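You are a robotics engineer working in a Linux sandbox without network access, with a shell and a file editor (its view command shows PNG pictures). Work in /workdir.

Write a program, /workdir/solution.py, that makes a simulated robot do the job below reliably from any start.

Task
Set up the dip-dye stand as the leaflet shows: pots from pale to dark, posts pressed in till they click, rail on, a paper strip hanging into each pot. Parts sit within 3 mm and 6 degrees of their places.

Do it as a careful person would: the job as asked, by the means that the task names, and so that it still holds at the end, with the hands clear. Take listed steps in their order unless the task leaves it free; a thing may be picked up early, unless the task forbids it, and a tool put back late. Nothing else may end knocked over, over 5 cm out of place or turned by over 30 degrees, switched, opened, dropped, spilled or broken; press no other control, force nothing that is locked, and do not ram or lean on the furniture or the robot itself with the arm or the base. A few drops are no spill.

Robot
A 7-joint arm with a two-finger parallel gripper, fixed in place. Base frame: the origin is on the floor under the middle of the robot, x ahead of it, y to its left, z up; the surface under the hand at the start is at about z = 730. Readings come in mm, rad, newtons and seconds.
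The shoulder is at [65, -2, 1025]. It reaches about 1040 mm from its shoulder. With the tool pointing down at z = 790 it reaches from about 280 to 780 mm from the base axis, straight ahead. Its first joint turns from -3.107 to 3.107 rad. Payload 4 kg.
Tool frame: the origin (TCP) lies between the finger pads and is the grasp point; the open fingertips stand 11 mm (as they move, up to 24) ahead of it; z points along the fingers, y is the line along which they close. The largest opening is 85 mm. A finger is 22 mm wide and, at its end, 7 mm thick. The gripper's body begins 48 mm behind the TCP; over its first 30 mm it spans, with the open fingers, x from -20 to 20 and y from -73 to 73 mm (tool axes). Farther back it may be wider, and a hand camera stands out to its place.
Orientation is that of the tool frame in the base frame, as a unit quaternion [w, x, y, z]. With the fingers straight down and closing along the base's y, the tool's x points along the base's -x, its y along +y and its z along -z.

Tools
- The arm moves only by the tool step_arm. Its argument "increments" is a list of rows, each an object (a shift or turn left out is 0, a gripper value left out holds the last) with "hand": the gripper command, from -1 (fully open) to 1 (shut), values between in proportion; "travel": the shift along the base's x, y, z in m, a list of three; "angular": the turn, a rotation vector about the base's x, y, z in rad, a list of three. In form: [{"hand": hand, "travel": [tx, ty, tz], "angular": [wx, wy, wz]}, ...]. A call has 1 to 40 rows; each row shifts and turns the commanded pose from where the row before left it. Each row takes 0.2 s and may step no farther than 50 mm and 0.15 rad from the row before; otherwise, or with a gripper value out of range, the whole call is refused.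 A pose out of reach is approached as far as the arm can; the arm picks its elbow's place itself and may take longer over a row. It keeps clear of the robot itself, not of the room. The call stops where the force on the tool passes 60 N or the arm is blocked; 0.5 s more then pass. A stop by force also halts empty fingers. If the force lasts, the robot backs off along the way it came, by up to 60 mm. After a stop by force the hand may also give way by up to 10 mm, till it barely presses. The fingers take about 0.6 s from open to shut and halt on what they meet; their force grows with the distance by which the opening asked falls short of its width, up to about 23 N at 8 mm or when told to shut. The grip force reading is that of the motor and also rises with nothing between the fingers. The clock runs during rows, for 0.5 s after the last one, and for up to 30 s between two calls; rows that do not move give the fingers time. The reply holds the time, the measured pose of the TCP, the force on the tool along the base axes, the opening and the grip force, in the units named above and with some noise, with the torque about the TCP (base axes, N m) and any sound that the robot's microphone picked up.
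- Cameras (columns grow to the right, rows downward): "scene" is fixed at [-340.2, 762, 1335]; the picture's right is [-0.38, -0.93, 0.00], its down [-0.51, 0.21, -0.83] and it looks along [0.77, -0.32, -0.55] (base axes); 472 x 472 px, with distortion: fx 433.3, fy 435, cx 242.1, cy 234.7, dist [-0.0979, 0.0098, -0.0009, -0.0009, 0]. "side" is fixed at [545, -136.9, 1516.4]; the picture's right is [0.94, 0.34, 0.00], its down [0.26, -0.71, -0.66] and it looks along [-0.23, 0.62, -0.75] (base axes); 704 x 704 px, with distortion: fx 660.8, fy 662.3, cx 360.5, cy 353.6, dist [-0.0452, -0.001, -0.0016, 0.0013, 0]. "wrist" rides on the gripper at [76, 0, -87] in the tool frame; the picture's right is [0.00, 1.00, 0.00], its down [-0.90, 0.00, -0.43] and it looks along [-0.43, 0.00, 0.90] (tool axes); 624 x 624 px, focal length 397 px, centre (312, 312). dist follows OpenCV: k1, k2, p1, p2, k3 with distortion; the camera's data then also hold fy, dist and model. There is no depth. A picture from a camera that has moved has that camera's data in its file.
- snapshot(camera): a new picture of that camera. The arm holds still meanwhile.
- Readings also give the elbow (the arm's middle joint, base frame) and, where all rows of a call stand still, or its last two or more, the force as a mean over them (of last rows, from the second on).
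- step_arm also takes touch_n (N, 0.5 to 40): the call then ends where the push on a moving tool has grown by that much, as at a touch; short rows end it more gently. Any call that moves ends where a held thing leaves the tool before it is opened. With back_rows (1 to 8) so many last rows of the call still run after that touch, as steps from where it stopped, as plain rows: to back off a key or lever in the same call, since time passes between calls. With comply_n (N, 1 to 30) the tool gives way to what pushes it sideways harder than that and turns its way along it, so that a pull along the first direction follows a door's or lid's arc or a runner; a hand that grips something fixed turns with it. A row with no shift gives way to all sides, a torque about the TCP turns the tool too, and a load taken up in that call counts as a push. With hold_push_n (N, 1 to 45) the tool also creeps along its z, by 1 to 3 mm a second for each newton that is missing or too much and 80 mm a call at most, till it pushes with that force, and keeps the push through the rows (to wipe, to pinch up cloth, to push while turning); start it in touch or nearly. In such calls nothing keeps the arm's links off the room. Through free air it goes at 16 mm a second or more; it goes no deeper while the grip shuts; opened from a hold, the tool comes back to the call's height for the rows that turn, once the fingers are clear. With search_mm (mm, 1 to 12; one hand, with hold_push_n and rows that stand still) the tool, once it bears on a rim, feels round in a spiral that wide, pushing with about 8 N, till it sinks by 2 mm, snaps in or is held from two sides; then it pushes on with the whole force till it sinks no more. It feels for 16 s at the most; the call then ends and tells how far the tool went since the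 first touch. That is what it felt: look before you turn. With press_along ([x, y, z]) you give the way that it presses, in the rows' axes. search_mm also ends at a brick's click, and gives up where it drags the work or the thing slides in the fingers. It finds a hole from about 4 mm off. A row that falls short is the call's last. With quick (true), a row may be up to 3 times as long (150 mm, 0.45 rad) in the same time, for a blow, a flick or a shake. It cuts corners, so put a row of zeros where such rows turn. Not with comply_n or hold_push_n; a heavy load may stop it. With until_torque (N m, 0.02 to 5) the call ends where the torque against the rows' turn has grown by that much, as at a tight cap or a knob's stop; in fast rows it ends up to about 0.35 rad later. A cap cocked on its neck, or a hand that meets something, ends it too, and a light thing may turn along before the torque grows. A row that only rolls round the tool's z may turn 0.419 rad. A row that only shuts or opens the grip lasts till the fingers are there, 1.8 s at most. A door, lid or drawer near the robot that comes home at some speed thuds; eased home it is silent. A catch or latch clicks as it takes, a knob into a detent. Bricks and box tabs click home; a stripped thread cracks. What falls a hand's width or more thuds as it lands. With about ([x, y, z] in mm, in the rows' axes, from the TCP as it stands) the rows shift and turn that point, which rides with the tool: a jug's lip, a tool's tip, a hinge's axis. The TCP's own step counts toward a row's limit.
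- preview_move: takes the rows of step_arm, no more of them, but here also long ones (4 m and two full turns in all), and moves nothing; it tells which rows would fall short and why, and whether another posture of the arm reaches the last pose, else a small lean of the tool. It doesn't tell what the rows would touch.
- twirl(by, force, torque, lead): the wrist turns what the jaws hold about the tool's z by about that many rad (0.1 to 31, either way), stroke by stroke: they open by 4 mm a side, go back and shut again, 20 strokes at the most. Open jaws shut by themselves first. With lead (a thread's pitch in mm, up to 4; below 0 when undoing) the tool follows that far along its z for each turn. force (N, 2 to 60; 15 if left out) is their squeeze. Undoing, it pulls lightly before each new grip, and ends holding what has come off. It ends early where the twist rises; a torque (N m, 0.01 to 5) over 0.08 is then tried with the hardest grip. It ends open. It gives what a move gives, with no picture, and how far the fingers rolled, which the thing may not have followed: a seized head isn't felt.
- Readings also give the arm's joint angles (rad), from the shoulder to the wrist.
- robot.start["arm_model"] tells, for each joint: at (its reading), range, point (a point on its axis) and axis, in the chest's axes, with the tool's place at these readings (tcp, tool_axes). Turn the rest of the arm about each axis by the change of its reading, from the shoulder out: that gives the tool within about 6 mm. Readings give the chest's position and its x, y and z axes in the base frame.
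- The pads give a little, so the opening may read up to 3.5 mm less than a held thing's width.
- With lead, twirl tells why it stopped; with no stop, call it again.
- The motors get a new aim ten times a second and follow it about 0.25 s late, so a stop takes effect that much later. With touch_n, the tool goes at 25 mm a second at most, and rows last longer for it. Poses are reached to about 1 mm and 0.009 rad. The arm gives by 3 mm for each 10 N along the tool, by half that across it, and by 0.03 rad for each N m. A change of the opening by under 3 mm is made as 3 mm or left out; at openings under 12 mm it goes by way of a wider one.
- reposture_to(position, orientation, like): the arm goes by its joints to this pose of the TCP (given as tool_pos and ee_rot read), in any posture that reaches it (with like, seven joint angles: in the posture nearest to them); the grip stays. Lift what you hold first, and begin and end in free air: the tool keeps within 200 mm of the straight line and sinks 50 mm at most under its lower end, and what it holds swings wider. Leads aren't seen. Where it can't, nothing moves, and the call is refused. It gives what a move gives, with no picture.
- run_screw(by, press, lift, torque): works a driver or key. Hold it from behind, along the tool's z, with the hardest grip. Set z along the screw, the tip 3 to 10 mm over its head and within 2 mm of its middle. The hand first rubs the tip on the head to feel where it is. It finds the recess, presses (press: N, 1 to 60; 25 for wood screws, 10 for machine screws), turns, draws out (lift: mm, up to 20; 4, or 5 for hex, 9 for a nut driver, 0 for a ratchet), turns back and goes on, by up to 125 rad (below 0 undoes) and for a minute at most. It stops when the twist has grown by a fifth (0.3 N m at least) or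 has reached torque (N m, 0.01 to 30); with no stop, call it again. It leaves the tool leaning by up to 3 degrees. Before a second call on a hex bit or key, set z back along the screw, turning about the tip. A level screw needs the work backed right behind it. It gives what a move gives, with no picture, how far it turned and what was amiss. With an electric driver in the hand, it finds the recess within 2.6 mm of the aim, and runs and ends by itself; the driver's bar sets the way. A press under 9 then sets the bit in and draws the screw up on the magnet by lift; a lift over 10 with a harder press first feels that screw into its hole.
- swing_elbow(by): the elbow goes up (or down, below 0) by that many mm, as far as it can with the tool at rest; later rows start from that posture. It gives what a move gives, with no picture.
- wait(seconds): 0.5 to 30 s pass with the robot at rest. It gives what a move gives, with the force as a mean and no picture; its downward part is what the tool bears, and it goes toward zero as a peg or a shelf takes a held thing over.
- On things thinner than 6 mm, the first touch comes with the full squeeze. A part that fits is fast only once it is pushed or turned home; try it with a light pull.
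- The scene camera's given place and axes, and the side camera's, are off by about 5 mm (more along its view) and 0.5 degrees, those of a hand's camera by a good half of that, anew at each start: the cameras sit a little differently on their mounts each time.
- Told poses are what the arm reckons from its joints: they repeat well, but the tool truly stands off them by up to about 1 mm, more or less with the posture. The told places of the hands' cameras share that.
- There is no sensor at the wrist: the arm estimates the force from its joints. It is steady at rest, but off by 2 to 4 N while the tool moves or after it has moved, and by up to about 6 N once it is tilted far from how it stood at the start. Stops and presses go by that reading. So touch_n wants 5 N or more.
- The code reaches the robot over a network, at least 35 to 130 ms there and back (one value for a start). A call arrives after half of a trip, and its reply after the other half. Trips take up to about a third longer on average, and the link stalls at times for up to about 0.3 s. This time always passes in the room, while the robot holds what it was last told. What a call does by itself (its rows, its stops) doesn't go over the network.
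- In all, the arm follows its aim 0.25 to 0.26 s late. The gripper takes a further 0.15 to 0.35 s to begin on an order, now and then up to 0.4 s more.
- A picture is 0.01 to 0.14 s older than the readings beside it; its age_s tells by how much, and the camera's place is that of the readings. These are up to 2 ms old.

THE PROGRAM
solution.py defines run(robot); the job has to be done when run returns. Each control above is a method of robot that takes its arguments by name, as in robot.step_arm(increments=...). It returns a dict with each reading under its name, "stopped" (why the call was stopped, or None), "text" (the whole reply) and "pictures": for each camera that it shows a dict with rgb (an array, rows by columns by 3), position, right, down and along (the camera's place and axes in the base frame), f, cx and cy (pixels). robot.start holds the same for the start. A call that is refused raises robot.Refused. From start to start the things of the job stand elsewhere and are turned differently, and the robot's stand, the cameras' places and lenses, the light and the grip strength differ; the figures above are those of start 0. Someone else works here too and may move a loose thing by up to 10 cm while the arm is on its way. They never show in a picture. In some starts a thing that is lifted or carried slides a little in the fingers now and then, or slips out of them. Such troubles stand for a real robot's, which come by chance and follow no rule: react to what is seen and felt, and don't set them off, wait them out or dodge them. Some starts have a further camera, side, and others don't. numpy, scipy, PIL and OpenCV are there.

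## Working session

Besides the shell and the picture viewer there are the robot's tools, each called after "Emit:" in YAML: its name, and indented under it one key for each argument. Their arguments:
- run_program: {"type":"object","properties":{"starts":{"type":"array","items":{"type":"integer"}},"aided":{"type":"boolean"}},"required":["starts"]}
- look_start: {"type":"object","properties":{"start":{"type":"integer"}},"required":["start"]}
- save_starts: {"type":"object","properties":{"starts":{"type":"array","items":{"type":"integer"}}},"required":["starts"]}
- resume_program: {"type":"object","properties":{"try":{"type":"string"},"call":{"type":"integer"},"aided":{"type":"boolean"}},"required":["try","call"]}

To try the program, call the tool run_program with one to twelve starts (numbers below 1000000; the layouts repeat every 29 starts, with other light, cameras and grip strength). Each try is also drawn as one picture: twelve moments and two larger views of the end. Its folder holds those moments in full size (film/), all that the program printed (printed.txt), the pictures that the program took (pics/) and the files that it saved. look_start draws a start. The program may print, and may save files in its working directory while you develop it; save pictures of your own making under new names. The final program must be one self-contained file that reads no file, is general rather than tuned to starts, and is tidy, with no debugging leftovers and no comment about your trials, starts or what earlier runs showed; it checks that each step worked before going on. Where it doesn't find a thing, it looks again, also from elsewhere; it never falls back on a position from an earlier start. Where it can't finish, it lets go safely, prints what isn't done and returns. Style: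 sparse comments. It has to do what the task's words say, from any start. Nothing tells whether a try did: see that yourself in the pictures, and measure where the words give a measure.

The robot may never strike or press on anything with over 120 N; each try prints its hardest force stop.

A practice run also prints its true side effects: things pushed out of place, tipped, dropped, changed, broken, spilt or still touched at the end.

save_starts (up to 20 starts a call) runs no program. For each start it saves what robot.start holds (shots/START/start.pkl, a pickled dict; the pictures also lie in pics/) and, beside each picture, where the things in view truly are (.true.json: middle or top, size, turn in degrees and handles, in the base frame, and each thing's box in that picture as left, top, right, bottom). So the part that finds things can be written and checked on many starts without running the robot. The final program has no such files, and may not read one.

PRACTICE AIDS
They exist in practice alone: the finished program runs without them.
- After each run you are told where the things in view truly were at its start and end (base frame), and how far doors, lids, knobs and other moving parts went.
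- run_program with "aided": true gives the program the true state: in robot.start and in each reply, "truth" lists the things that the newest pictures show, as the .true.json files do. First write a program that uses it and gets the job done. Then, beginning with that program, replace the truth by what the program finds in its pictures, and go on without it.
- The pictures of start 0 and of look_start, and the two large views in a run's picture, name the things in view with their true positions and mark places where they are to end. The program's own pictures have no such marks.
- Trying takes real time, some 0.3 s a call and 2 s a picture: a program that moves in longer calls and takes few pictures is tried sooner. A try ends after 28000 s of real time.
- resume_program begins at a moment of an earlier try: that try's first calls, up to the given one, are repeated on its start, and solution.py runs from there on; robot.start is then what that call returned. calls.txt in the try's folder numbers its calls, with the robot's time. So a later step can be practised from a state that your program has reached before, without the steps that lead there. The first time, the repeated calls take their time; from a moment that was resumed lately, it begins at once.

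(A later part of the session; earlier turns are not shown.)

View /workdir/pics/a.png

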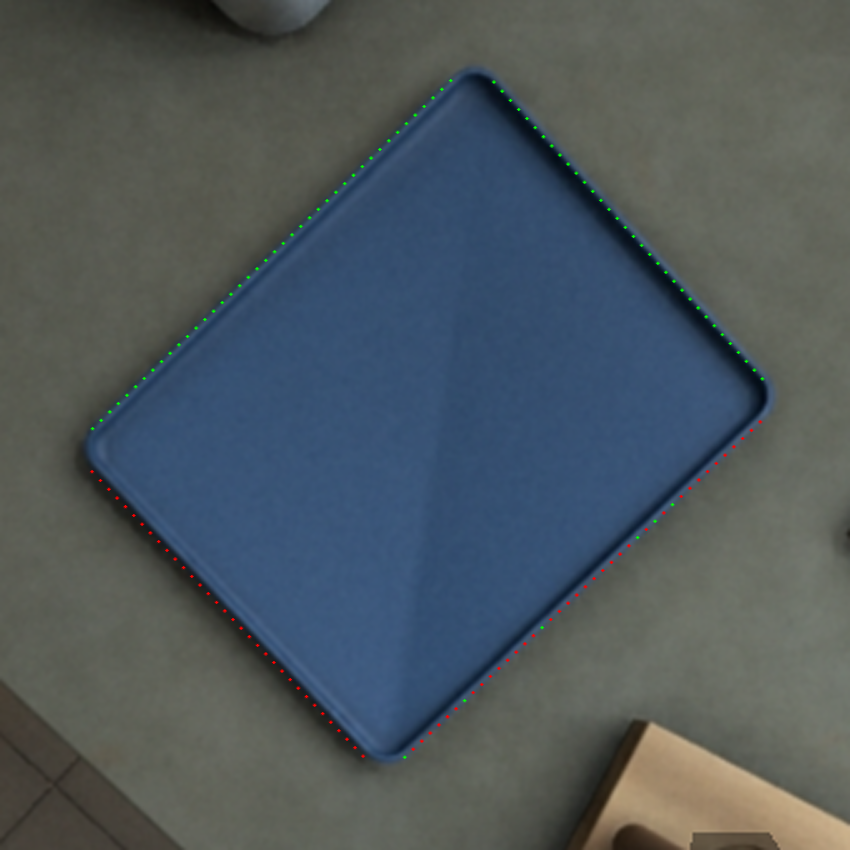

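Emit:
run_program:
  starts: [37,38,39,40,41,42,43,44,45,46,47,48]
  aided: true

```text
start 37: the program ran to its end; ended at 218 s after 146 calls; force stops 0; side effects: none; picture: runs/021_start37/film.png
truly, at the start (base frame, mm): dip stand base middle [336.0, 429.0, 743.0], turned -52.0 degrees; cream dye pot middle [227.0, 699.0, 762.0], turned -50.0 degrees; yellow dye pot middle [62.0, 678.0, 762.0], turned -50.0 degrees; orange dye pot middle [120.0, 609.0, 762.0], turned -50.0 degrees; red dye pot middle [169.0, 768.0, 762.0], turned -50.0 degrees; brown dye pot middle [144.0, 688.0, 762.0], turned -50.0 degrees; slotted rail middle [412.0, 518.0, 736.0], turned -46.0 degrees; paper strip middle [525.0, 131.0, 796.0], turned -54.0 degrees; paper strip middle [559.0, 156.0, 796.0], turned -54.0 degrees; paper strip middle [593.0, 181.0, 796.0], turned -54.0 degrees; paper strip middle [627.0, 206.0, 796.0], turned -54.0 degrees; paper strip middle [661.0, 231.0, 796.0], turned -54.0 degrees; rail post middle [510.0, 235.0, 799.0], turned -54.0 degrees; rail post middle [566.0, 277.0, 799.0], turned -54.0 degrees; strip holder middle [567.0, 217.0, 780.0], turned -54.0 degrees
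truly, at the end (base frame, mm): dip stand base middle [336.0, 429.0, 743.0], turned -52.0 degrees; cream dye pot middle [268.0, 518.0, 774.0], turned -71.0 degrees; yellow dye pot middle [302.0, 474.0, 774.0], turned -11.0 degrees; orange dye pot middle [336.0, 428.0, 774.0], turned -6.0 degrees; red dye pot middle [371.0, 385.0, 774.0], turned -4.0 degrees; brown dye pot middle [406.0, 340.0, 774.0], turned -6.0 degrees; slotted rail middle [412.0, 518.0, 736.0], turned -46.0 degrees; paper strip middle [525.0, 132.0, 796.0], turned -54.0 degrees; paper strip middle [559.0, 156.0, 796.0], turned -54.0 degrees; paper strip middle [593.0, 181.0, 796.0], turned -54.0 degrees; paper strip middle [627.0, 206.0, 796.0], turned -54.0 degrees; paper strip middle [660.0, 231.0, 796.0], turned -54.0 degrees; rail post middle [502.0, 244.0, 811.0], turned -42.0 degrees; rail post middle [566.0, 277.0, 799.0], turned -38.0 degrees; strip holder middle [566.0, 218.0, 780.0], turned -54.0 degrees; dip stand leaflet middle [530.0, 663.0, 863.0], turned -47.0 degrees
mode [5, 6]
TROUBLE the cream pot it is not where it was

start 38: the program ran to its end; ended at 414 s after 213 calls; force stops 0; side effects: dip rail was dropped, not set down; picture: runs/021_start38/film.png
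truly, at the start (base frame, mm): dip stand base middle [365.0, 419.0, 743.0], turned -40.0 degrees; cream dye pot middle [231.0, 646.0, 762.0], turned -44.0 degrees; yellow dye pot middle [69.0, 609.0, 762.0], turned -44.0 degrees; orange dye pot middle [133.0, 546.0, 762.0], turned -44.0 degrees; red dye pot middle [167.0, 709.0, 762.0], turned -44.0 degrees; brown dye pot middle [150.0, 628.0, 762.0], turned -44.0 degrees; slotted rail middle [461.0, 474.0, 736.0], turned -44.0 degrees; paper strip middle [572.0, 98.0, 796.0], turned -48.0 degrees; paper strip middle [603.0, 126.0, 796.0], turned -48.0 degrees; paper strip middle [635.0, 154.0, 796.0], turned -48.0 degrees; paper strip middle [666.0, 182.0, 796.0], turned -48.0 degrees; paper strip middle [698.0, 209.0, 796.0], turned -48.0 degrees; rail post middle [547.0, 200.0, 799.0], turned -48.0 degrees; rail post middle [599.0, 246.0, 799.0], turned -48.0 degrees; strip holder middle [605.0, 187.0, 780.0], turned -48.0 degrees
truly, at the end (base frame, mm): dip stand base middle [365.0, 419.0, 743.0], turned -40.0 degrees; cream dye pot middle [280.0, 491.0, 774.0], turned 28.0 degrees; yellow dye pot middle [322.0, 456.0, 774.0], turned 5.0 degrees; orange dye pot middle [365.0, 420.0, 774.0], turned 12.0 degrees; red dye pot middle [408.0, 384.0, 774.0], turned 14.0 degrees; brown dye pot middle [450.0, 347.0, 774.0], turned 13.0 degrees; slotted rail middle [439.0, 499.0, 736.0], turned -40.0 degrees; paper strip middle [572.0, 98.0, 796.0], turned -48.0 degrees; paper strip middle [603.0, 125.0, 796.0], turned -48.0 degrees; paper strip middle [635.0, 153.0, 796.0], turned -48.0 degrees; paper strip middle [666.0, 181.0, 796.0], turned -48.0 degrees; paper strip middle [697.0, 209.0, 796.0], turned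 -48.0 degrees; rail post middle [242.0, 524.0, 802.0], turned -22.0 degrees; rail post middle [489.0, 315.0, 802.0], turned -27.0 degrees; dye tray middle [150.0, 628.0, 736.0], turned -44.0 degrees; dip stand leaflet middle [569.0, 635.0, 863.0], turned -57.0 degrees
mode [7]

start 39: the program ran to its end; ended at 292 s after 186 calls; force stops 0; side effects: none; picture: runs/021_start39/film.png
truly, at the start (base frame, mm): dip stand base middle [215.0, 462.0, 743.0], turned -34.0 degrees; cream dye pot middle [91.0, 718.0, 762.0], turned -47.0 degrees; yellow dye pot middle [-72.0, 688.0, 762.0], turned -47.0 degrees; orange dye pot middle [-11.0, 622.0, 762.0], turned -47.0 degrees; red dye pot middle [30.0, 784.0, 762.0], turned -47.0 degrees; brown dye pot middle [9.0, 703.0, 762.0], turned -47.0 degrees; slotted rail middle [294.0, 552.0, 736.0], turned -43.0 degrees; paper strip middle [411.0, 179.0, 796.0], turned -60.0 degrees; paper strip middle [448.0, 200.0, 796.0], turned -60.0 degrees; paper strip middle [484.0, 221.0, 796.0], turned -60.0 degrees; paper strip middle [520.0, 242.0, 796.0], turned -60.0 degrees; paper strip middle [557.0, 263.0, 796.0], turned -60.0 degrees; rail post middle [407.0, 284.0, 799.0], turned -60.0 degrees; rail post middle [468.0, 319.0, 799.0], turned -60.0 degrees; strip holder middle [462.0, 260.0, 780.0], turned -60.0 degrees
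truly, at the end (base frame, mm): dip stand base middle [215.0, 462.0, 743.0], turned -34.0 degrees; cream dye pot middle [122.0, 524.0, 774.0], turned 12.0 degrees; yellow dye pot middle [168.0, 494.0, 774.0], turned -2.0 degrees; orange dye pot middle [214.0, 463.0, 774.0], turned 7.0 degrees; red dye pot middle [261.0, 431.0, 774.0], turned 8.0 degrees; brown dye pot middle [307.0, 400.0, 774.0], turned 11.0 degrees; slotted rail middle [294.0, 552.0, 736.0], turned -43.0 degrees; paper strip middle [411.0, 179.0, 796.0], turned -60.0 degrees; paper strip middle [448.0, 200.0, 796.0], turned -60.0 degrees; paper strip middle [484.0, 221.0, 796.0], turned -60.0 degrees; paper strip middle [520.0, 242.0, 796.0], turned -60.0 degrees; paper strip middle [556.0, 263.0, 796.0], turned -60.0 degrees; rail post middle [422.0, 253.0, 795.0], turned -72.0 degrees; rail post middle [525.0, 354.0, 751.0], turned -56.0 degrees; strip holder middle [461.0, 260.0, 780.0], turned -60.0 degrees; dip stand leaflet middle [447.0, 704.0, 863.0], turned -42.0 degrees
mode [5, 6]
TROUBLE the yellow pot it is not where it was
TROUBLE the yellow pot it is not where it was
TROUBLE the yellow pot it is not where it was
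TROUBLE the red pot it is not where it was
TROUBLE the red pot it is not where it was
TROUBLE the red pot it is not where it was
TROUBLE the red pot it is not where it was

start 40: the program ran to its end; ended at 228 s after 143 calls; force stops 0; side effects: none; picture: runs/021_start40/film.png
truly, at the start (base frame, mm): dip stand base middle [389.0, 425.0, 743.0], turned -31.0 degrees; cream dye pot middle [261.0, 694.0, 762.0], turned -44.0 degrees; yellow dye pot middle [99.0, 655.0, 762.0], turned -44.0 degrees; orange dye pot middle [164.0, 593.0, 762.0], turned -44.0 degrees; red dye pot middle [196.0, 756.0, 762.0], turned -44.0 degrees; brown dye pot middle [180.0, 674.0, 762.0], turned -44.0 degrees; slotted rail middle [489.0, 504.0, 736.0], turned -44.0 degrees; paper strip middle [609.0, 135.0, 796.0], turned -45.0 degrees; paper strip middle [639.0, 165.0, 796.0], turned -45.0 degrees; paper strip middle [668.0, 194.0, 796.0], turned -45.0 degrees; paper strip middle [698.0, 224.0, 796.0], turned -45.0 degrees; paper strip middle [728.0, 254.0, 796.0], turned -45.0 degrees; rail post middle [578.0, 235.0, 799.0], turned -45.0 degrees; rail post middle [627.0, 285.0, 799.0], turned -45.0 degrees; strip holder middle [636.0, 226.0, 780.0], turned -45.0 degrees
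truly, at the end (base frame, mm): dip stand base middle [389.0, 425.0, 743.0], turned -31.0 degrees; cream dye pot middle [293.0, 482.0, 774.0], turned 12.0 degrees; yellow dye pot middle [340.0, 453.0, 774.0], turned -22.0 degrees; orange dye pot middle [389.0, 425.0, 774.0], turned 25.0 degrees; red dye pot middle [437.0, 396.0, 774.0], turned 25.0 degrees; brown dye pot middle [484.0, 367.0, 774.0], turned 25.0 degrees; slotted rail middle [489.0, 504.0, 736.0], turned -44.0 degrees; paper strip middle [609.0, 134.0, 796.0], turned -45.0 degrees; paper strip middle [639.0, 164.0, 796.0], turned -45.0 degrees; paper strip middle [669.0, 194.0, 796.0], turned -45.0 degrees; paper strip middle [698.0, 223.0, 796.0], turned -45.0 degrees; paper strip middle [728.0, 253.0, 796.0], turned -45.0 degrees; rail post middle [177.0, 423.0, 739.0], turned 80.0 degrees; rail post middle [627.0, 285.0, 799.0], turned -59.0 degrees; strip holder middle [637.0, 225.0, 780.0], turned -45.0 degrees; dip stand leaflet middle [618.0, 676.0, 863.0], turned -53.0 degrees
mode [5, 6]
TROUBLE the yellow pot it is not where it was

start 41: the program ran to its end; ended at 210 s after 136 calls; force stops 0; side effects: none; picture: runs/021_start41/film.png
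truly, at the start (base frame, mm): dip stand base middle [403.0, 435.0, 743.0], turned -52.0 degrees; cream dye pot middle [285.0, 697.0, 762.0], turned -49.0 degrees; yellow dye pot middle [121.0, 672.0, 762.0], turned -49.0 degrees; orange dye pot middle [180.0, 605.0, 762.0], turned -49.0 degrees; red dye pot middle [226.0, 765.0, 762.0], turned -49.0 degrees; brown dye pot middle [203.0, 685.0, 762.0], turned -49.0 degrees; slotted rail middle [480.0, 512.0, 736.0], turned -44.0 degrees; paper strip middle [594.0, 137.0, 796.0], turned -49.0 degrees; paper strip middle [626.0, 165.0, 796.0], turned -49.0 degrees; paper strip middle [658.0, 192.0, 796.0], turned -49.0 degrees; paper strip middle [690.0, 220.0, 796.0], turned -49.0 degrees; paper strip middle [721.0, 247.0, 796.0], turned -49.0 degrees; rail post middle [571.0, 240.0, 799.0], turned -49.0 degrees; rail post middle [624.0, 286.0, 799.0], turned -49.0 degrees; strip holder middle [628.0, 226.0, 780.0], turned -49.0 degrees
truly, at the end (base frame, mm): dip stand base middle [403.0, 435.0, 743.0], turned -52.0 degrees; cream dye pot middle [336.0, 524.0, 774.0], turned 17.0 degrees; yellow dye pot middle [369.0, 479.0, 774.0], turned -7.0 degrees; orange dye pot middle [404.0, 434.0, 774.0], turned 0.0 degrees; red dye pot middle [438.0, 391.0, 774.0], turned 1.0 degrees; brown dye pot middle [472.0, 346.0, 774.0], turned 1.0 degrees; slotted rail middle [480.0, 512.0, 736.0], turned -44.0 degrees; paper strip middle [594.0, 137.0, 796.0], turned -49.0 degrees; paper strip middle [626.0, 165.0, 796.0], turned -49.0 degrees; paper strip middle [658.0, 192.0, 796.0], turned -49.0 degrees; paper strip middle [689.0, 220.0, 796.0], turned -49.0 degrees; paper strip middle [721.0, 247.0, 796.0], turned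 -49.0 degrees; rail post middle [225.0, 620.0, 747.0], turned 55.0 degrees; rail post middle [624.0, 285.0, 799.0], turned -64.0 degrees; strip holder middle [628.0, 226.0, 780.0], turned -49.0 degrees; dip stand leaflet middle [624.0, 655.0, 863.0], turned -45.0 degrees
mode [5, 6]

start 42: the program ran to its end; ended at 131 s after 98 calls; force stops 0; side effects: none; picture: runs/021_start42/film.png
truly, at the start (base frame, mm): dip stand base middle [316.0, 486.0, 743.0], turned -44.0 degrees; cream dye pot middle [210.0, 748.0, 762.0], turned -51.0 degrees; yellow dye pot middle [44.0, 731.0, 762.0], turned -51.0 degrees; orange dye pot middle [101.0, 661.0, 762.0], turned -51.0 degrees; red dye pot middle [153.0, 818.0, 762.0], turned -51.0 degrees; brown dye pot middle [127.0, 740.0, 762.0], turned -51.0 degrees; slotted rail middle [417.0, 546.0, 736.0], turned -40.0 degrees; paper strip middle [529.0, 204.0, 796.0], turned -50.0 degrees; paper strip middle [561.0, 231.0, 796.0], turned -50.0 degrees; paper strip middle [593.0, 259.0, 796.0], turned -50.0 degrees; paper strip middle [625.0, 286.0, 796.0], turned -50.0 degrees; paper strip middle [657.0, 313.0, 796.0], turned -50.0 degrees; rail post middle [506.0, 307.0, 799.0], turned -50.0 degrees; rail post middle [560.0, 352.0, 799.0], turned -50.0 degrees; strip holder middle [564.0, 293.0, 780.0], turned -50.0 degrees
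truly, at the end (base frame, mm): dip stand base middle [316.0, 486.0, 743.0], turned -44.0 degrees; cream dye pot middle [236.0, 564.0, 774.0], turned 5.0 degrees; yellow dye pot middle [276.0, 525.0, 774.0], turned -7.0 degrees; orange dye pot middle [114.0, 649.0, 762.0], turned -41.0 degrees; red dye pot middle [185.0, 765.0, 762.0], turned -44.0 degrees; brown dye pot middle [127.0, 739.0, 762.0], turned -48.0 degrees; slotted rail middle [417.0, 546.0, 736.0], turned -40.0 degrees; paper strip middle [529.0, 204.0, 796.0], turned -50.0 degrees; paper strip middle [561.0, 231.0, 796.0], turned -50.0 degrees; paper strip middle [593.0, 259.0, 796.0], turned -50.0 degrees; paper strip middle [625.0, 286.0, 796.0], turned -50.0 degrees; paper strip middle [657.0, 313.0, 796.0], turned -50.0 degrees; rail post middle [506.0, 307.0, 799.0], turned -50.0 degrees; rail post middle [560.0, 352.0, 799.0], turned -50.0 degrees; dye tray middle [127.0, 740.0, 736.0], turned -51.0 degrees; orange t-shirt middle [69.0, 1063.0, 766.0], its own corners (two of the hem, then the upper outer ends) [[128.0, 1011.0, 735.0], [71.0, 1056.0, 735.0], [104.0, 1168.0, 735.0], [53.0, 970.0, 735.0]], the middle of its top edge [26.0, 1139.0, 739.0], 21% lying open
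mode [2, 3, 4]

start 43: the program ran to its end; ended at 338 s after 207 calls; force stops 0; side effects: none; picture: runs/021_start43/film.png
truly, at the start (base frame, mm): dip stand base middle [351.0, 418.0, 743.0], turned -37.0 degrees; cream dye pot middle [203.0, 700.0, 762.0], turned -45.0 degrees; yellow dye pot middle [41.0, 663.0, 762.0], turned -45.0 degrees; orange dye pot middle [105.0, 600.0, 762.0], turned -45.0 degrees; red dye pot middle [139.0, 763.0, 762.0], turned -45.0 degrees; brown dye pot middle [122.0, 681.0, 762.0], turned -45.0 degrees; slotted rail middle [433.0, 495.0, 736.0], turned -47.0 degrees; paper strip middle [531.0, 127.0, 796.0], turned -49.0 degrees; paper strip middle [562.0, 154.0, 796.0], turned -49.0 degrees; paper strip middle [594.0, 182.0, 796.0], turned -49.0 degrees; paper strip middle [626.0, 209.0, 796.0], turned -49.0 degrees; paper strip middle [658.0, 237.0, 796.0], turned -49.0 degrees; rail post middle [507.0, 229.0, 799.0], turned -49.0 degrees; rail post middle [560.0, 275.0, 799.0], turned -49.0 degrees
truly, at the end (base frame, mm): dip stand base middle [351.0, 418.0, 743.0], turned -37.0 degrees; cream dye pot middle [262.0, 486.0, 774.0], turned 30.0 degrees; yellow dye pot middle [306.0, 452.0, 774.0], turned 6.0 degrees; orange dye pot middle [351.0, 417.0, 774.0], turned 12.0 degrees; red dye pot middle [396.0, 383.0, 774.0], turned 14.0 degrees; brown dye pot middle [440.0, 350.0, 774.0], turned 13.0 degrees; slotted rail middle [399.0, 466.0, 736.0], turned -37.0 degrees; paper strip middle [531.0, 126.0, 796.0], turned -49.0 degrees; paper strip middle [562.0, 154.0, 796.0], turned -49.0 degrees; paper strip middle [594.0, 182.0, 796.0], turned -49.0 degrees; paper strip middle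 [626.0, 209.0, 796.0], turned -49.0 degrees; paper strip middle [657.0, 237.0, 796.0], turned -49.0 degrees; rail post middle [222.0, 516.0, 802.0], turned -24.0 degrees; rail post middle [480.0, 320.0, 802.0], turned -25.0 degrees; dip stand leaflet middle [559.0, 632.0, 863.0], turned -60.0 degrees; dye tray middle [122.0, 681.0, 736.0], turned -45.0 degrees
mode [7]

start 44: the program ran to its end; ended at 133 s after 96 calls; force stops 0; side effects: none; picture: runs/021_start44/film.png
truly, at the start (base frame, mm): dip stand base middle [230.0, 483.0, 743.0], turned -40.0 degrees; cream dye pot middle [96.0, 706.0, 762.0], turned -49.0 degrees; yellow dye pot middle [-69.0, 682.0, 762.0], turned -49.0 degrees; orange dye pot middle [-10.0, 614.0, 762.0], turned -49.0 degrees; red dye pot middle [36.0, 774.0, 762.0], turned -49.0 degrees; brown dye pot middle [13.0, 694.0, 762.0], turned -49.0 degrees; slotted rail middle [327.0, 537.0, 736.0], turned -47.0 degrees; paper strip middle [417.0, 167.0, 796.0], turned -52.0 degrees; paper strip middle [450.0, 193.0, 796.0], turned -52.0 degrees; paper strip middle [483.0, 219.0, 796.0], turned -52.0 degrees; paper strip middle [516.0, 245.0, 796.0], turned -52.0 degrees; paper strip middle [549.0, 271.0, 796.0], turned -52.0 degrees; rail post middle [398.0, 270.0, 799.0], turned -52.0 degrees; rail post middle [453.0, 313.0, 799.0], turned -52.0 degrees; strip holder middle [456.0, 254.0, 780.0], turned -52.0 degrees; dip stand leaflet middle [440.0, 699.0, 863.0], turned -51.0 degrees
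truly, at the end (base frame, mm): dip stand base middle [230.0, 483.0, 743.0], turned -40.0 degrees; cream dye pot middle [144.0, 554.0, 774.0], turned 4.0 degrees; yellow dye pot middle [186.0, 519.0, 774.0], turned -10.0 degrees; orange dye pot middle [157.0, 523.0, 830.0], turned -16.0 degrees; red dye pot middle [194.0, 635.0, 753.0], turned -138.0 degrees; brown dye pot middle [32.0, 773.0, 756.0], turned 0.0 degrees; slotted rail middle [329.0, 538.0, 736.0], turned -48.0 degrees; paper strip middle [417.0, 167.0, 796.0], turned -52.0 degrees; paper strip middle [450.0, 193.0, 796.0], turned -52.0 degrees; paper strip middle [483.0, 219.0, 796.0], turned -52.0 degrees; paper strip middle [516.0, 245.0, 796.0], turned -52.0 degrees; paper strip middle [549.0, 271.0, 796.0], turned -52.0 degrees; rail post middle [398.0, 270.0, 799.0], turned -52.0 degrees; rail post middle [453.0, 313.0, 799.0], turned -52.0 degrees; dye tray middle [13.0, 695.0, 736.0], turned -49.0 degrees; orange t-shirt middle [-37.0, 1028.0, 766.0], its own corners (two of the hem, then the upper outer ends) [[22.0, 975.0, 735.0], [-35.0, 1021.0, 735.0], [-2.0, 1132.0, 735.0], [-53.0, 935.0, 735.0]], the middle of its top edge [-80.0, 1104.0, 739.0], 21% lying open
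mode [2, 3, 4]

start 45: the program ran to its end; ended at 366 s after 250 calls; force stops 0; side effects: none; picture: runs/021_start45/film.png
truly, at the start (base frame, mm): dip stand base middle [331.0, 407.0, 743.0], turned -33.0 degrees; cream dye pot middle [190.0, 685.0, 762.0], turned -44.0 degrees; yellow dye pot middle [28.0, 648.0, 762.0], turned -44.0 degrees; orange dye pot middle [92.0, 585.0, 762.0], turned -44.0 degrees; red dye pot middle [126.0, 748.0, 762.0], turned -44.0 degrees; brown dye pot middle [109.0, 666.0, 762.0], turned -44.0 degrees; slotted rail middle [434.0, 504.0, 736.0], turned -42.0 degrees; paper strip middle [548.0, 131.0, 796.0], turned -47.0 degrees; paper strip middle [579.0, 159.0, 796.0], turned -47.0 degrees; paper strip middle [610.0, 188.0, 796.0], turned -47.0 degrees; paper strip middle [641.0, 216.0, 796.0], turned -47.0 degrees; paper strip middle [671.0, 245.0, 796.0], turned -47.0 degrees; rail post middle [521.0, 232.0, 799.0], turned -47.0 degrees; rail post middle [572.0, 280.0, 799.0], turned -47.0 degrees; strip holder middle [579.0, 221.0, 780.0], turned -47.0 degrees
truly, at the end (base frame, mm): dip stand base middle [331.0, 407.0, 743.0], turned -33.0 degrees; cream dye pot middle [237.0, 468.0, 774.0], turned 24.0 degrees; yellow dye pot middle [285.0, 437.0, 774.0], turned 10.0 degrees; orange dye pot middle [331.0, 407.0, 774.0], turned 15.0 degrees; red dye pot middle [379.0, 376.0, 774.0], turned 18.0 degrees; brown dye pot middle [426.0, 347.0, 774.0], turned 17.0 degrees; slotted rail middle [332.0, 406.0, 847.0], turned -32.0 degrees; paper strip middle [316.0, 389.0, 810.0], turned -32.0 degrees; paper strip middle [347.0, 378.0, 819.0], turned -37.0 degrees; paper strip middle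 [366.0, 378.0, 865.0], turned -37.0 degrees; paper strip middle [551.0, 210.0, 742.0], turned -53.0 degrees; paper strip middle [505.0, 350.0, 757.0], turned 59.0 degrees; rail post middle [195.0, 494.0, 802.0], turned -17.0 degrees; rail post middle [468.0, 319.0, 802.0], turned -19.0 degrees; dip stand leaflet middle [543.0, 628.0, 863.0], turned -41.0 degrees; strip holder middle [578.0, 221.0, 780.0], turned -47.0 degrees
mode [8, 9, 10, 11, 12]

start 46: the program ran to its end; ended at 205 s after 135 calls; force stops 0; side effects: none; picture: runs/021_start46/film.png
truly, at the start (base frame, mm): dip stand base middle [406.0, 416.0, 743.0], turned -38.0 degrees; cream dye pot middle [267.0, 669.0, 762.0], turned -39.0 degrees; yellow dye pot middle [109.0, 618.0, 762.0], turned -39.0 degrees; orange dye pot middle [178.0, 561.0, 762.0], turned -39.0 degrees; red dye pot middle [197.0, 726.0, 762.0], turned -39.0 degrees; brown dye pot middle [188.0, 643.0, 762.0], turned -39.0 degrees; slotted rail middle [487.0, 492.0, 736.0], turned -43.0 degrees; paper strip middle [609.0, 135.0, 796.0], turned -45.0 degrees; paper strip middle [639.0, 165.0, 796.0], turned -45.0 degrees; paper strip middle [668.0, 194.0, 796.0], turned -45.0 degrees; paper strip middle [698.0, 224.0, 796.0], turned -45.0 degrees; paper strip middle [728.0, 254.0, 796.0], turned -45.0 degrees; rail post middle [578.0, 235.0, 799.0], turned -45.0 degrees; rail post middle [627.0, 285.0, 799.0], turned -45.0 degrees; dye tray middle [188.0, 643.0, 736.0], turned -39.0 degrees
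truly, at the end (base frame, mm): dip stand base middle [406.0, 416.0, 743.0], turned -38.0 degrees; cream dye pot middle [317.0, 485.0, 774.0], turned 31.0 degrees; yellow dye pot middle [363.0, 450.0, 774.0], turned 18.0 degrees; orange dye pot middle [407.0, 416.0, 774.0], turned 25.0 degrees; red dye pot middle [451.0, 382.0, 774.0], turned 24.0 degrees; brown dye pot middle [495.0, 348.0, 774.0], turned 27.0 degrees; slotted rail middle [487.0, 492.0, 736.0], turned -43.0 degrees; paper strip middle [609.0, 135.0, 796.0], turned -45.0 degrees; paper strip middle [638.0, 165.0, 796.0], turned -45.0 degrees; paper strip middle [668.0, 194.0, 796.0], turned -45.0 degrees; paper strip middle [698.0, 224.0, 796.0], turned -45.0 degrees; paper strip middle [727.0, 254.0, 796.0], turned -45.0 degrees; rail post middle [577.0, 235.0, 799.0], turned -56.0 degrees; rail post middle [626.0, 285.0, 799.0], turned -58.0 degrees; strip holder middle [636.0, 226.0, 780.0], turned -45.0 degrees; dip stand leaflet middle [628.0, 635.0, 863.0], turned -42.0 degrees
mode [5, 6]

start 47: the program ran to its end; ended at 205 s after 136 calls; force stops 0; side effects: dip post1 on the floor; picture: runs/021_start47/film.png
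truly, at the start (base frame, mm): dip stand base middle [371.0, 434.0, 743.0], turned -34.0 degrees; cream dye pot middle [233.0, 721.0, 762.0], turned -39.0 degrees; yellow dye pot middle [75.0, 668.0, 762.0], turned -39.0 degrees; orange dye pot middle [146.0, 612.0, 762.0], turned -39.0 degrees; red dye pot middle [163.0, 778.0, 762.0], turned -39.0 degrees; brown dye pot middle [154.0, 695.0, 762.0], turned -39.0 degrees; slotted rail middle [448.0, 551.0, 736.0], turned -37.0 degrees; paper strip middle [584.0, 163.0, 796.0], turned -47.0 degrees; paper strip middle [615.0, 192.0, 796.0], turned -47.0 degrees; paper strip middle [645.0, 221.0, 796.0], turned -47.0 degrees; paper strip middle [676.0, 249.0, 796.0], turned -47.0 degrees; paper strip middle [707.0, 278.0, 796.0], turned -47.0 degrees; rail post middle [556.0, 264.0, 799.0], turned -47.0 degrees; rail post middle [607.0, 312.0, 799.0], turned -47.0 degrees; dye tray middle [154.0, 695.0, 736.0], turned -39.0 degrees
truly, at the end (base frame, mm): dip stand base middle [371.0, 434.0, 743.0], turned -34.0 degrees; cream dye pot middle [278.0, 497.0, 774.0], turned 31.0 degrees; yellow dye pot middle [325.0, 465.0, 774.0], turned 18.0 degrees; orange dye pot middle [371.0, 434.0, 774.0], turned 19.0 degrees; red dye pot middle [417.0, 402.0, 774.0], turned 25.0 degrees; brown dye pot middle [464.0, 371.0, 774.0], turned 25.0 degrees; slotted rail middle [448.0, 551.0, 736.0], turned -37.0 degrees; paper strip middle [584.0, 163.0, 796.0], turned -47.0 degrees; paper strip middle [615.0, 191.0, 796.0], turned -47.0 degrees; paper strip middle [645.0, 220.0, 796.0], turned -47.0 degrees; paper strip middle [676.0, 249.0, 796.0], turned -47.0 degrees; paper strip middle [707.0, 277.0, 796.0], turned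 -47.0 degrees; rail post middle [327.0, 351.0, 749.0], turned -6.0 degrees; rail post middle [257.0, 152.0, 9.0], turned -106.0 degrees; strip holder middle [615.0, 253.0, 780.0], turned -47.0 degrees; dip stand leaflet middle [569.0, 703.0, 863.0], turned -39.0 degrees
mode [5, 6]

start 48: the program ran to its end; ended at 384 s after 249 calls; force stops 0; side effects: none; picture: runs/021_start48/film.png
truly, at the start (base frame, mm): dip stand base middle [300.0, 382.0, 743.0], turned -47.0 degrees; cream dye pot middle [156.0, 656.0, 762.0], turned -37.0 degrees; yellow dye pot middle [0.0, 598.0, 762.0], turned -37.0 degrees; orange dye pot middle [73.0, 544.0, 762.0], turned -37.0 degrees; red dye pot middle [84.0, 710.0, 762.0], turned -37.0 degrees; brown dye pot middle [78.0, 627.0, 762.0], turned -37.0 degrees; slotted rail middle [374.0, 459.0, 736.0], turned -40.0 degrees; paper strip middle [521.0, 86.0, 796.0], turned -39.0 degrees; paper strip middle [547.0, 119.0, 796.0], turned -39.0 degrees; paper strip middle [574.0, 151.0, 796.0], turned -39.0 degrees; paper strip middle [600.0, 184.0, 796.0], turned -39.0 degrees; paper strip middle [627.0, 216.0, 796.0], turned -39.0 degrees; rail post middle [480.0, 183.0, 799.0], turned -39.0 degrees; rail post middle [524.0, 237.0, 799.0], turned -39.0 degrees; strip holder middle [539.0, 180.0, 780.0], turned -39.0 degrees
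truly, at the end (base frame, mm): dip stand base middle [300.0, 382.0, 743.0], turned -47.0 degrees; cream dye pot middle [224.0, 464.0, 774.0], turned 15.0 degrees; yellow dye pot middle [261.0, 424.0, 774.0], turned 0.0 degrees; orange dye pot middle [299.0, 382.0, 774.0], turned 7.0 degrees; red dye pot middle [338.0, 342.0, 774.0], turned 8.0 degrees; brown dye pot middle [376.0, 300.0, 774.0], turned 8.0 degrees; slotted rail middle [299.0, 383.0, 847.0], turned -47.0 degrees; paper strip middle [542.0, 161.0, 742.0], turned 152.0 degrees; paper strip middle [436.0, 218.0, 759.0], turned 58.0 degrees; paper strip middle [430.0, 233.0, 765.0], turned 124.0 degrees; paper strip middle [162.0, 366.0, 742.0], turned 165.0 degrees; paper strip middle [441.0, 212.0, 766.0], turned -38.0 degrees; rail post middle [189.0, 501.0, 802.0], turned -19.0 degrees; rail post middle [410.0, 264.0, 802.0], turned -21.0 degrees; strip holder middle [538.0, 181.0, 780.0], turned -39.0 degrees; dip stand leaflet middle [535.0, 618.0, 863.0], turned -64.0 degrees
mode [8, 9, 10, 11, 12]
```

```bash
cd /workdir; ls; wc -l src/*; cat build.sh; cat src/a_head.py src/b_arm.py
```

```text
build.sh
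cal1.py
dev.py
ed.py
errs.py
hs.py
hs2.py
lib0.py
pics
runs
shots
show.py
show2.py
slides.py
solution.py
src
src_v1
st.py
start0
summ.sh
vt.py
  109 src/a_head.py
  132 src/b_arm.py
  186 src/c_shapes.py
  231 src/d_vision.py
   33 src/dbg.py
  174 src/e_parts.py
  402 src/f_job.py
   49 src/g_dbg.py
   89 src/mech.py
 1405 total
#!/bin/bash
cd /workdir/src
if [ "$1" = final ]; then cat [a-f]_*.py | grep -v '#DBG$' > ../solution.py; else cat a_head.py dbg.py [b-g]_*.py > ../solution.py; fi
cd /tmp && python -c "import ast;ast.parse(open('/workdir/solution.py').read())" && wc -l /workdir/solution.py
"""Sets up the dip-dye stand: pots, posts, rail and strips, in the leaflet's order."""
import contextlib
import copy
import functools

import cv2
import numpy as np
from scipy import fft
from scipy.optimize import linear_sum_assignment
from scipy.spatial.transform import Rotation

UP = np.array([0.0, 0.0, 1.0])
TABLE = 730.0
BASE_TOP = TABLE + 26
PITCH = 56.0
POST_X = 162.0
CAMERA_AT = np.array([76.0, 0.0, -87.0])
CAMERA_AXIS = np.array([-0.43, 0.0, 0.903])
SHOULDER = np.array([60.0, 0.0, 1025.0])
HAND_LENGTH, ARM_LENGTH = 310.0, 712.0


class Trouble(Exception):
    """A step did not work."""


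class BaseMoved(Trouble):
    pass


class Missing(Trouble):
    pass


def turn(vector):
    return Rotation.from_rotvec(vector).as_matrix()


def turn_of(matrix):
    return Rotation.from_matrix(matrix).as_rotvec()


def wrap(angle, period=2 * np.pi):
    return (angle + period / 2) % period - period / 2


def azimuth(point):
    return np.arctan2(point[1] - SHOULDER[1], point[0] - SHOULDER[0])


def attitude(heading, lean):
    """Tool axes with the camera towards heading and the fingers leaning that way."""
    c, s = np.cos(lean), np.sin(lean)
    return turn(heading * UP) @ np.array([[c, 0, s], [0, -1, 0], [s, 0, -c]])


class Pose:
    """A frame. One that was fitted to pictures also tells what share of its edges was in view and what share agreed."""
    seen = support = 0.0
    colour = way = None

    def __init__(self, p, R=None):
        self.p = np.array(p, float)
        self.R = np.eye(3) if R is None else R

    @staticmethod
    def level(x, y, z, yaw=0.0):
        return Pose([x, y, z], turn(yaw * UP))

    def __call__(self, points):
        return np.asarray(points, float) @ self.R.T + self.p

    def __matmul__(self, other):
        return Pose(self(other.p), self.R @ other.R)

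    def inverse(self):
        return Pose(-self.p @ self.R, self.R.T)

    def shifted(self, by):
        return Pose(self.p + by, self.R)

    def nudged(self, step):
        """Shifted by step[:3] and turned by step[3:], both in its own axes."""
        return Pose(self(step[:3]), self.R @ turn(step[3:6]))

    def lifted(self, by):
        return self.shifted(by * UP)

    def turned(self, by):
        return Pose(self.p, self.R @ turn(by * UP))

    def unrolled(self):
        return Pose(self.p, turn(self.yaw * UP) @ turn([0, -np.arcsin(self.R[2, 0]), 0]))

    def settled(self):
        """Without a tilt that is too small to be real."""
        return Pose.level(*self.p, self.yaw) if self.tilt < 0.04 else self

    def apart(self, other):
        return np.linalg.norm((self.p - other.p)[:2])

    @property
    def yaw(self):
        return np.arctan2(self.R[1, 0], self.R[0, 0])

    @property
    def tilt(self):
        return np.arccos(np.clip(self.R[2, 2], -1, 1))



def hand_for(opening):
    return float(np.clip(1 - opening / 42.5, -1, 1))


def strain(tool, margin=12):
    """How much nearer to the robot (below 0: farther from it) this pose of the tool would have to lie."""
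    wrist = tool.p - HAND_LENGTH * tool.R[:, 2] - SHOULDER
    out = np.hypot(wrist[0], wrist[1])
    nearest = np.interp(wrist[2], [-200, 100, 300, 420], [210, 260, 360, 380])
    return out - np.clip(out, nearest + margin, np.sqrt(ARM_LENGTH ** 2 - wrist[2] ** 2) - margin)


def effort(tool, lift=0.0):
    """0 if the arm reaches this pose in comfort and can lift from it, else more."""
    twist = abs(wrap(heading_of(tool) - azimuth(tool.p)))
    return max(abs(strain(tool)), abs(strain(tool.lifted(lift)))) + 10 * max(twist - 2.4, 0)


def within_reach(tool):
    way = turn(azimuth(tool.p - HAND_LENGTH * tool.R[:, 2]) * UP)[:, 0]
    return tool.shifted(-max(strain(tool, 0), 0) * way)


def heading_of(tool):
    return np.arctan2(tool.R[0, 1], -tool.R[1, 1])


def path(stops, step, wrist):
    """Eased poses through the stops, turning the way that keeps the wrist, now at this angle, off its end."""
    poses = []
    for start, goal in zip(stops, stops[1:]):
        wrist -= wrap(azimuth(goal.p) - azimuth(start.p))
        spins = wrap(heading_of(goal) - heading_of(start)) + 2 * np.pi * np.arange(-1, 2)
        spin = spins[np.argmin(np.abs(wrist + spins) + 0.05 * np.abs(spins))]
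        wrist += spin
        rest = turn_of(turn(-spin * UP) @ goal.R @ start.R.T)
        angle = abs(spin) + np.linalg.norm(rest)
        count = int(np.ceil(1.3 * max(np.linalg.norm(goal.p - start.p) / step, angle / (step * 0.003)))) or 1
        t = np.arange(1, count + 1) / count
        poses += [Pose(start.p + s * (goal.p - start.p), turn(s * spin * UP) @ turn(s * rest) @ start.R)
                  for s in t - 0.3 * np.sin(2 * np.pi * t) / (2 * np.pi)]
    return poses


class Arm:
    def __init__(self, robot):
        self.robot = robot
        self.heard = ''
        self.read(robot.start)
        self.aim = self.tool

    def read(self, reply):
        w, x, y, z = reply['ee_rot']
        self.tool = Pose(reply['tool_pos'], Rotation.from_quat([x, y, z, w]).as_matrix())
        self.width, self.joints = reply['width'], reply['joint angles']
        self.heard += ' '.join(line for line in reply['text'].splitlines() if line.startswith('heard'))
        return reply

    def send(self, poses, opening=None, **options):
        """Runs one call and tells whether it ran to its end."""
        rows, last = [], self.aim
        for pose in poses:
            rows.append({'travel': ((pose.p - last.p) / 1000).tolist(), 'angular': turn_of(pose.R @ last.R.T).tolist()})
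            if opening is not None:
                rows[-1]['hand'] = hand_for(opening)
            last = pose
        reply = self.read(self.robot.step_arm(increments=rows, **options))
        astray = np.linalg.norm(self.tool.p - last.p) > 2.5 or np.linalg.norm(turn_of(self.tool.R @ last.R.T)) > 0.012
        self.aim = self.tool if reply['stopped'] or (astray and 'touch_n' not in options) else last
        log('  send', len(rows), options, opening, 'to', last.p.round(1), 'err', (self.tool.p - last.p).round(1), np.degrees(turn_of(self.tool.R @ last.R.T)).round(2), 'F', reply['ft_force'], 'w', self.width, 'q', np.round(reply['joint angles'], 1), 't', reply['clock'], extra(reply))  #DBG
        return not reply['stopped']

    def move(self, *goals, step=48.0, opening=None, **options):
        poses = path([self.aim, *goals], step, self.joints[6])
        return all(self.send(poses[i:i + 40], opening, **options) for i in range(0, len(poses), 40))

    def go(self, *goals, **options):
        for way in (goals, goals[-1:]):
            if not self.move(*way, **options):
                raise Trouble('the arm was stopped on its way')
            if np.linalg.norm(self.tool.p - goals[-1].p) < 3:
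                return
        if np.linalg.norm(self.tool.p - goals[-1].p) > 10:
            raise Trouble('the arm fell short')

    def travel(self, goal, level, **options):
        """Up to level, across, and down to goal."""
        ends = [end.lifted(level - end.p[2]) for end in (self.aim, goal) if end.p[2] < level - 2]
        self.go(*[within_reach(pose) for pose in ends + [goal]], **options)

    def approach(self, goal, step, spare=0.0):
        """Goes to goal by feel; a touch in the last spare millimetres is accepted."""
        if not self.move(goal, step=step, touch_n=8):
            if np.linalg.norm(self.tool.p - goal.p) > spare:
                raise Trouble('something is in the way')
            self.move(self.aim.lifted(2))

    def straighten(self):
        """Brings the elbow back up when it stands to one side, or a joint is turned the long way round."""
        if self.joints[1] < 0 or abs(self.joints[2]) > 1.6 or abs(self.joints[4]) > 2.2:
            way = azimuth(self.aim.p)
            rest = Pose(SHOULDER + turn(way * UP) @ [430, 0, 50], attitude(way, 0))
            self.move(within_reach(self.aim.lifted(max(rest.p[2] - self.aim.p[2], 0))))
            x, y, z, w = Rotation.from_matrix(rest.R).as_quat().tolist()
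            with contextlib.suppress(self.robot.Refused):
                self.read(self.robot.reposture_to(position=rest.p.tolist(), orientation=[w, x, y, z], like=[float(way), 0.35, 0, 1.4, 0, 1.4, 0]))
                self.aim = self.tool
            log('  reposture', self.tool.p, np.round(self.joints, 1))  #DBG
        elif abs(self.joints[2]) > 0.7:
            self.read(self.robot.swing_elbow(by=200))
            log('  swing', (self.tool.p - self.aim.p).round(1), np.round(self.joints, 1))  #DBG

    def sink(self, depth, force, gently=10.0):
        """Lowers the tool, the first stretch in short rows, and tells whether it touched something."""
        depths = [*np.arange(1.6, min(gently, depth), 1.6), *np.arange(gently + 2, depth, 4.0), depth]
        return not self.send([self.aim.lifted(-d) for d in depths], touch_n=force)

    def grope(self):
        """Feels round for the hole on whose rim the held part bears."""
        self.send([self.aim] * 3, hold_push_n=10, search_mm=2.5, press_along=[0, 0, -1])

    def steer(self, goal, point):
        """One step that brings a point of the tool to its height at goal, and most of the way over to it."""
        miss = (goal(point) - self.tool(point)) * [0.7, 0.7, 1]
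        R = turn(0.6 * turn_of(goal.R @ self.tool.R.T)) @ self.aim.R
        self.send([Pose(self.aim(point) + miss - R @ point, R)])

    def fingers(self, opening):
        reply = self.read(self.robot.step_arm(increments=[{'hand': hand_for(opening)}]))
        log('  fingers', opening, 'w', self.width, reply['finger_force'], 'F', reply['ft_force'], self.tool.p, extra(reply))  #DBG
```

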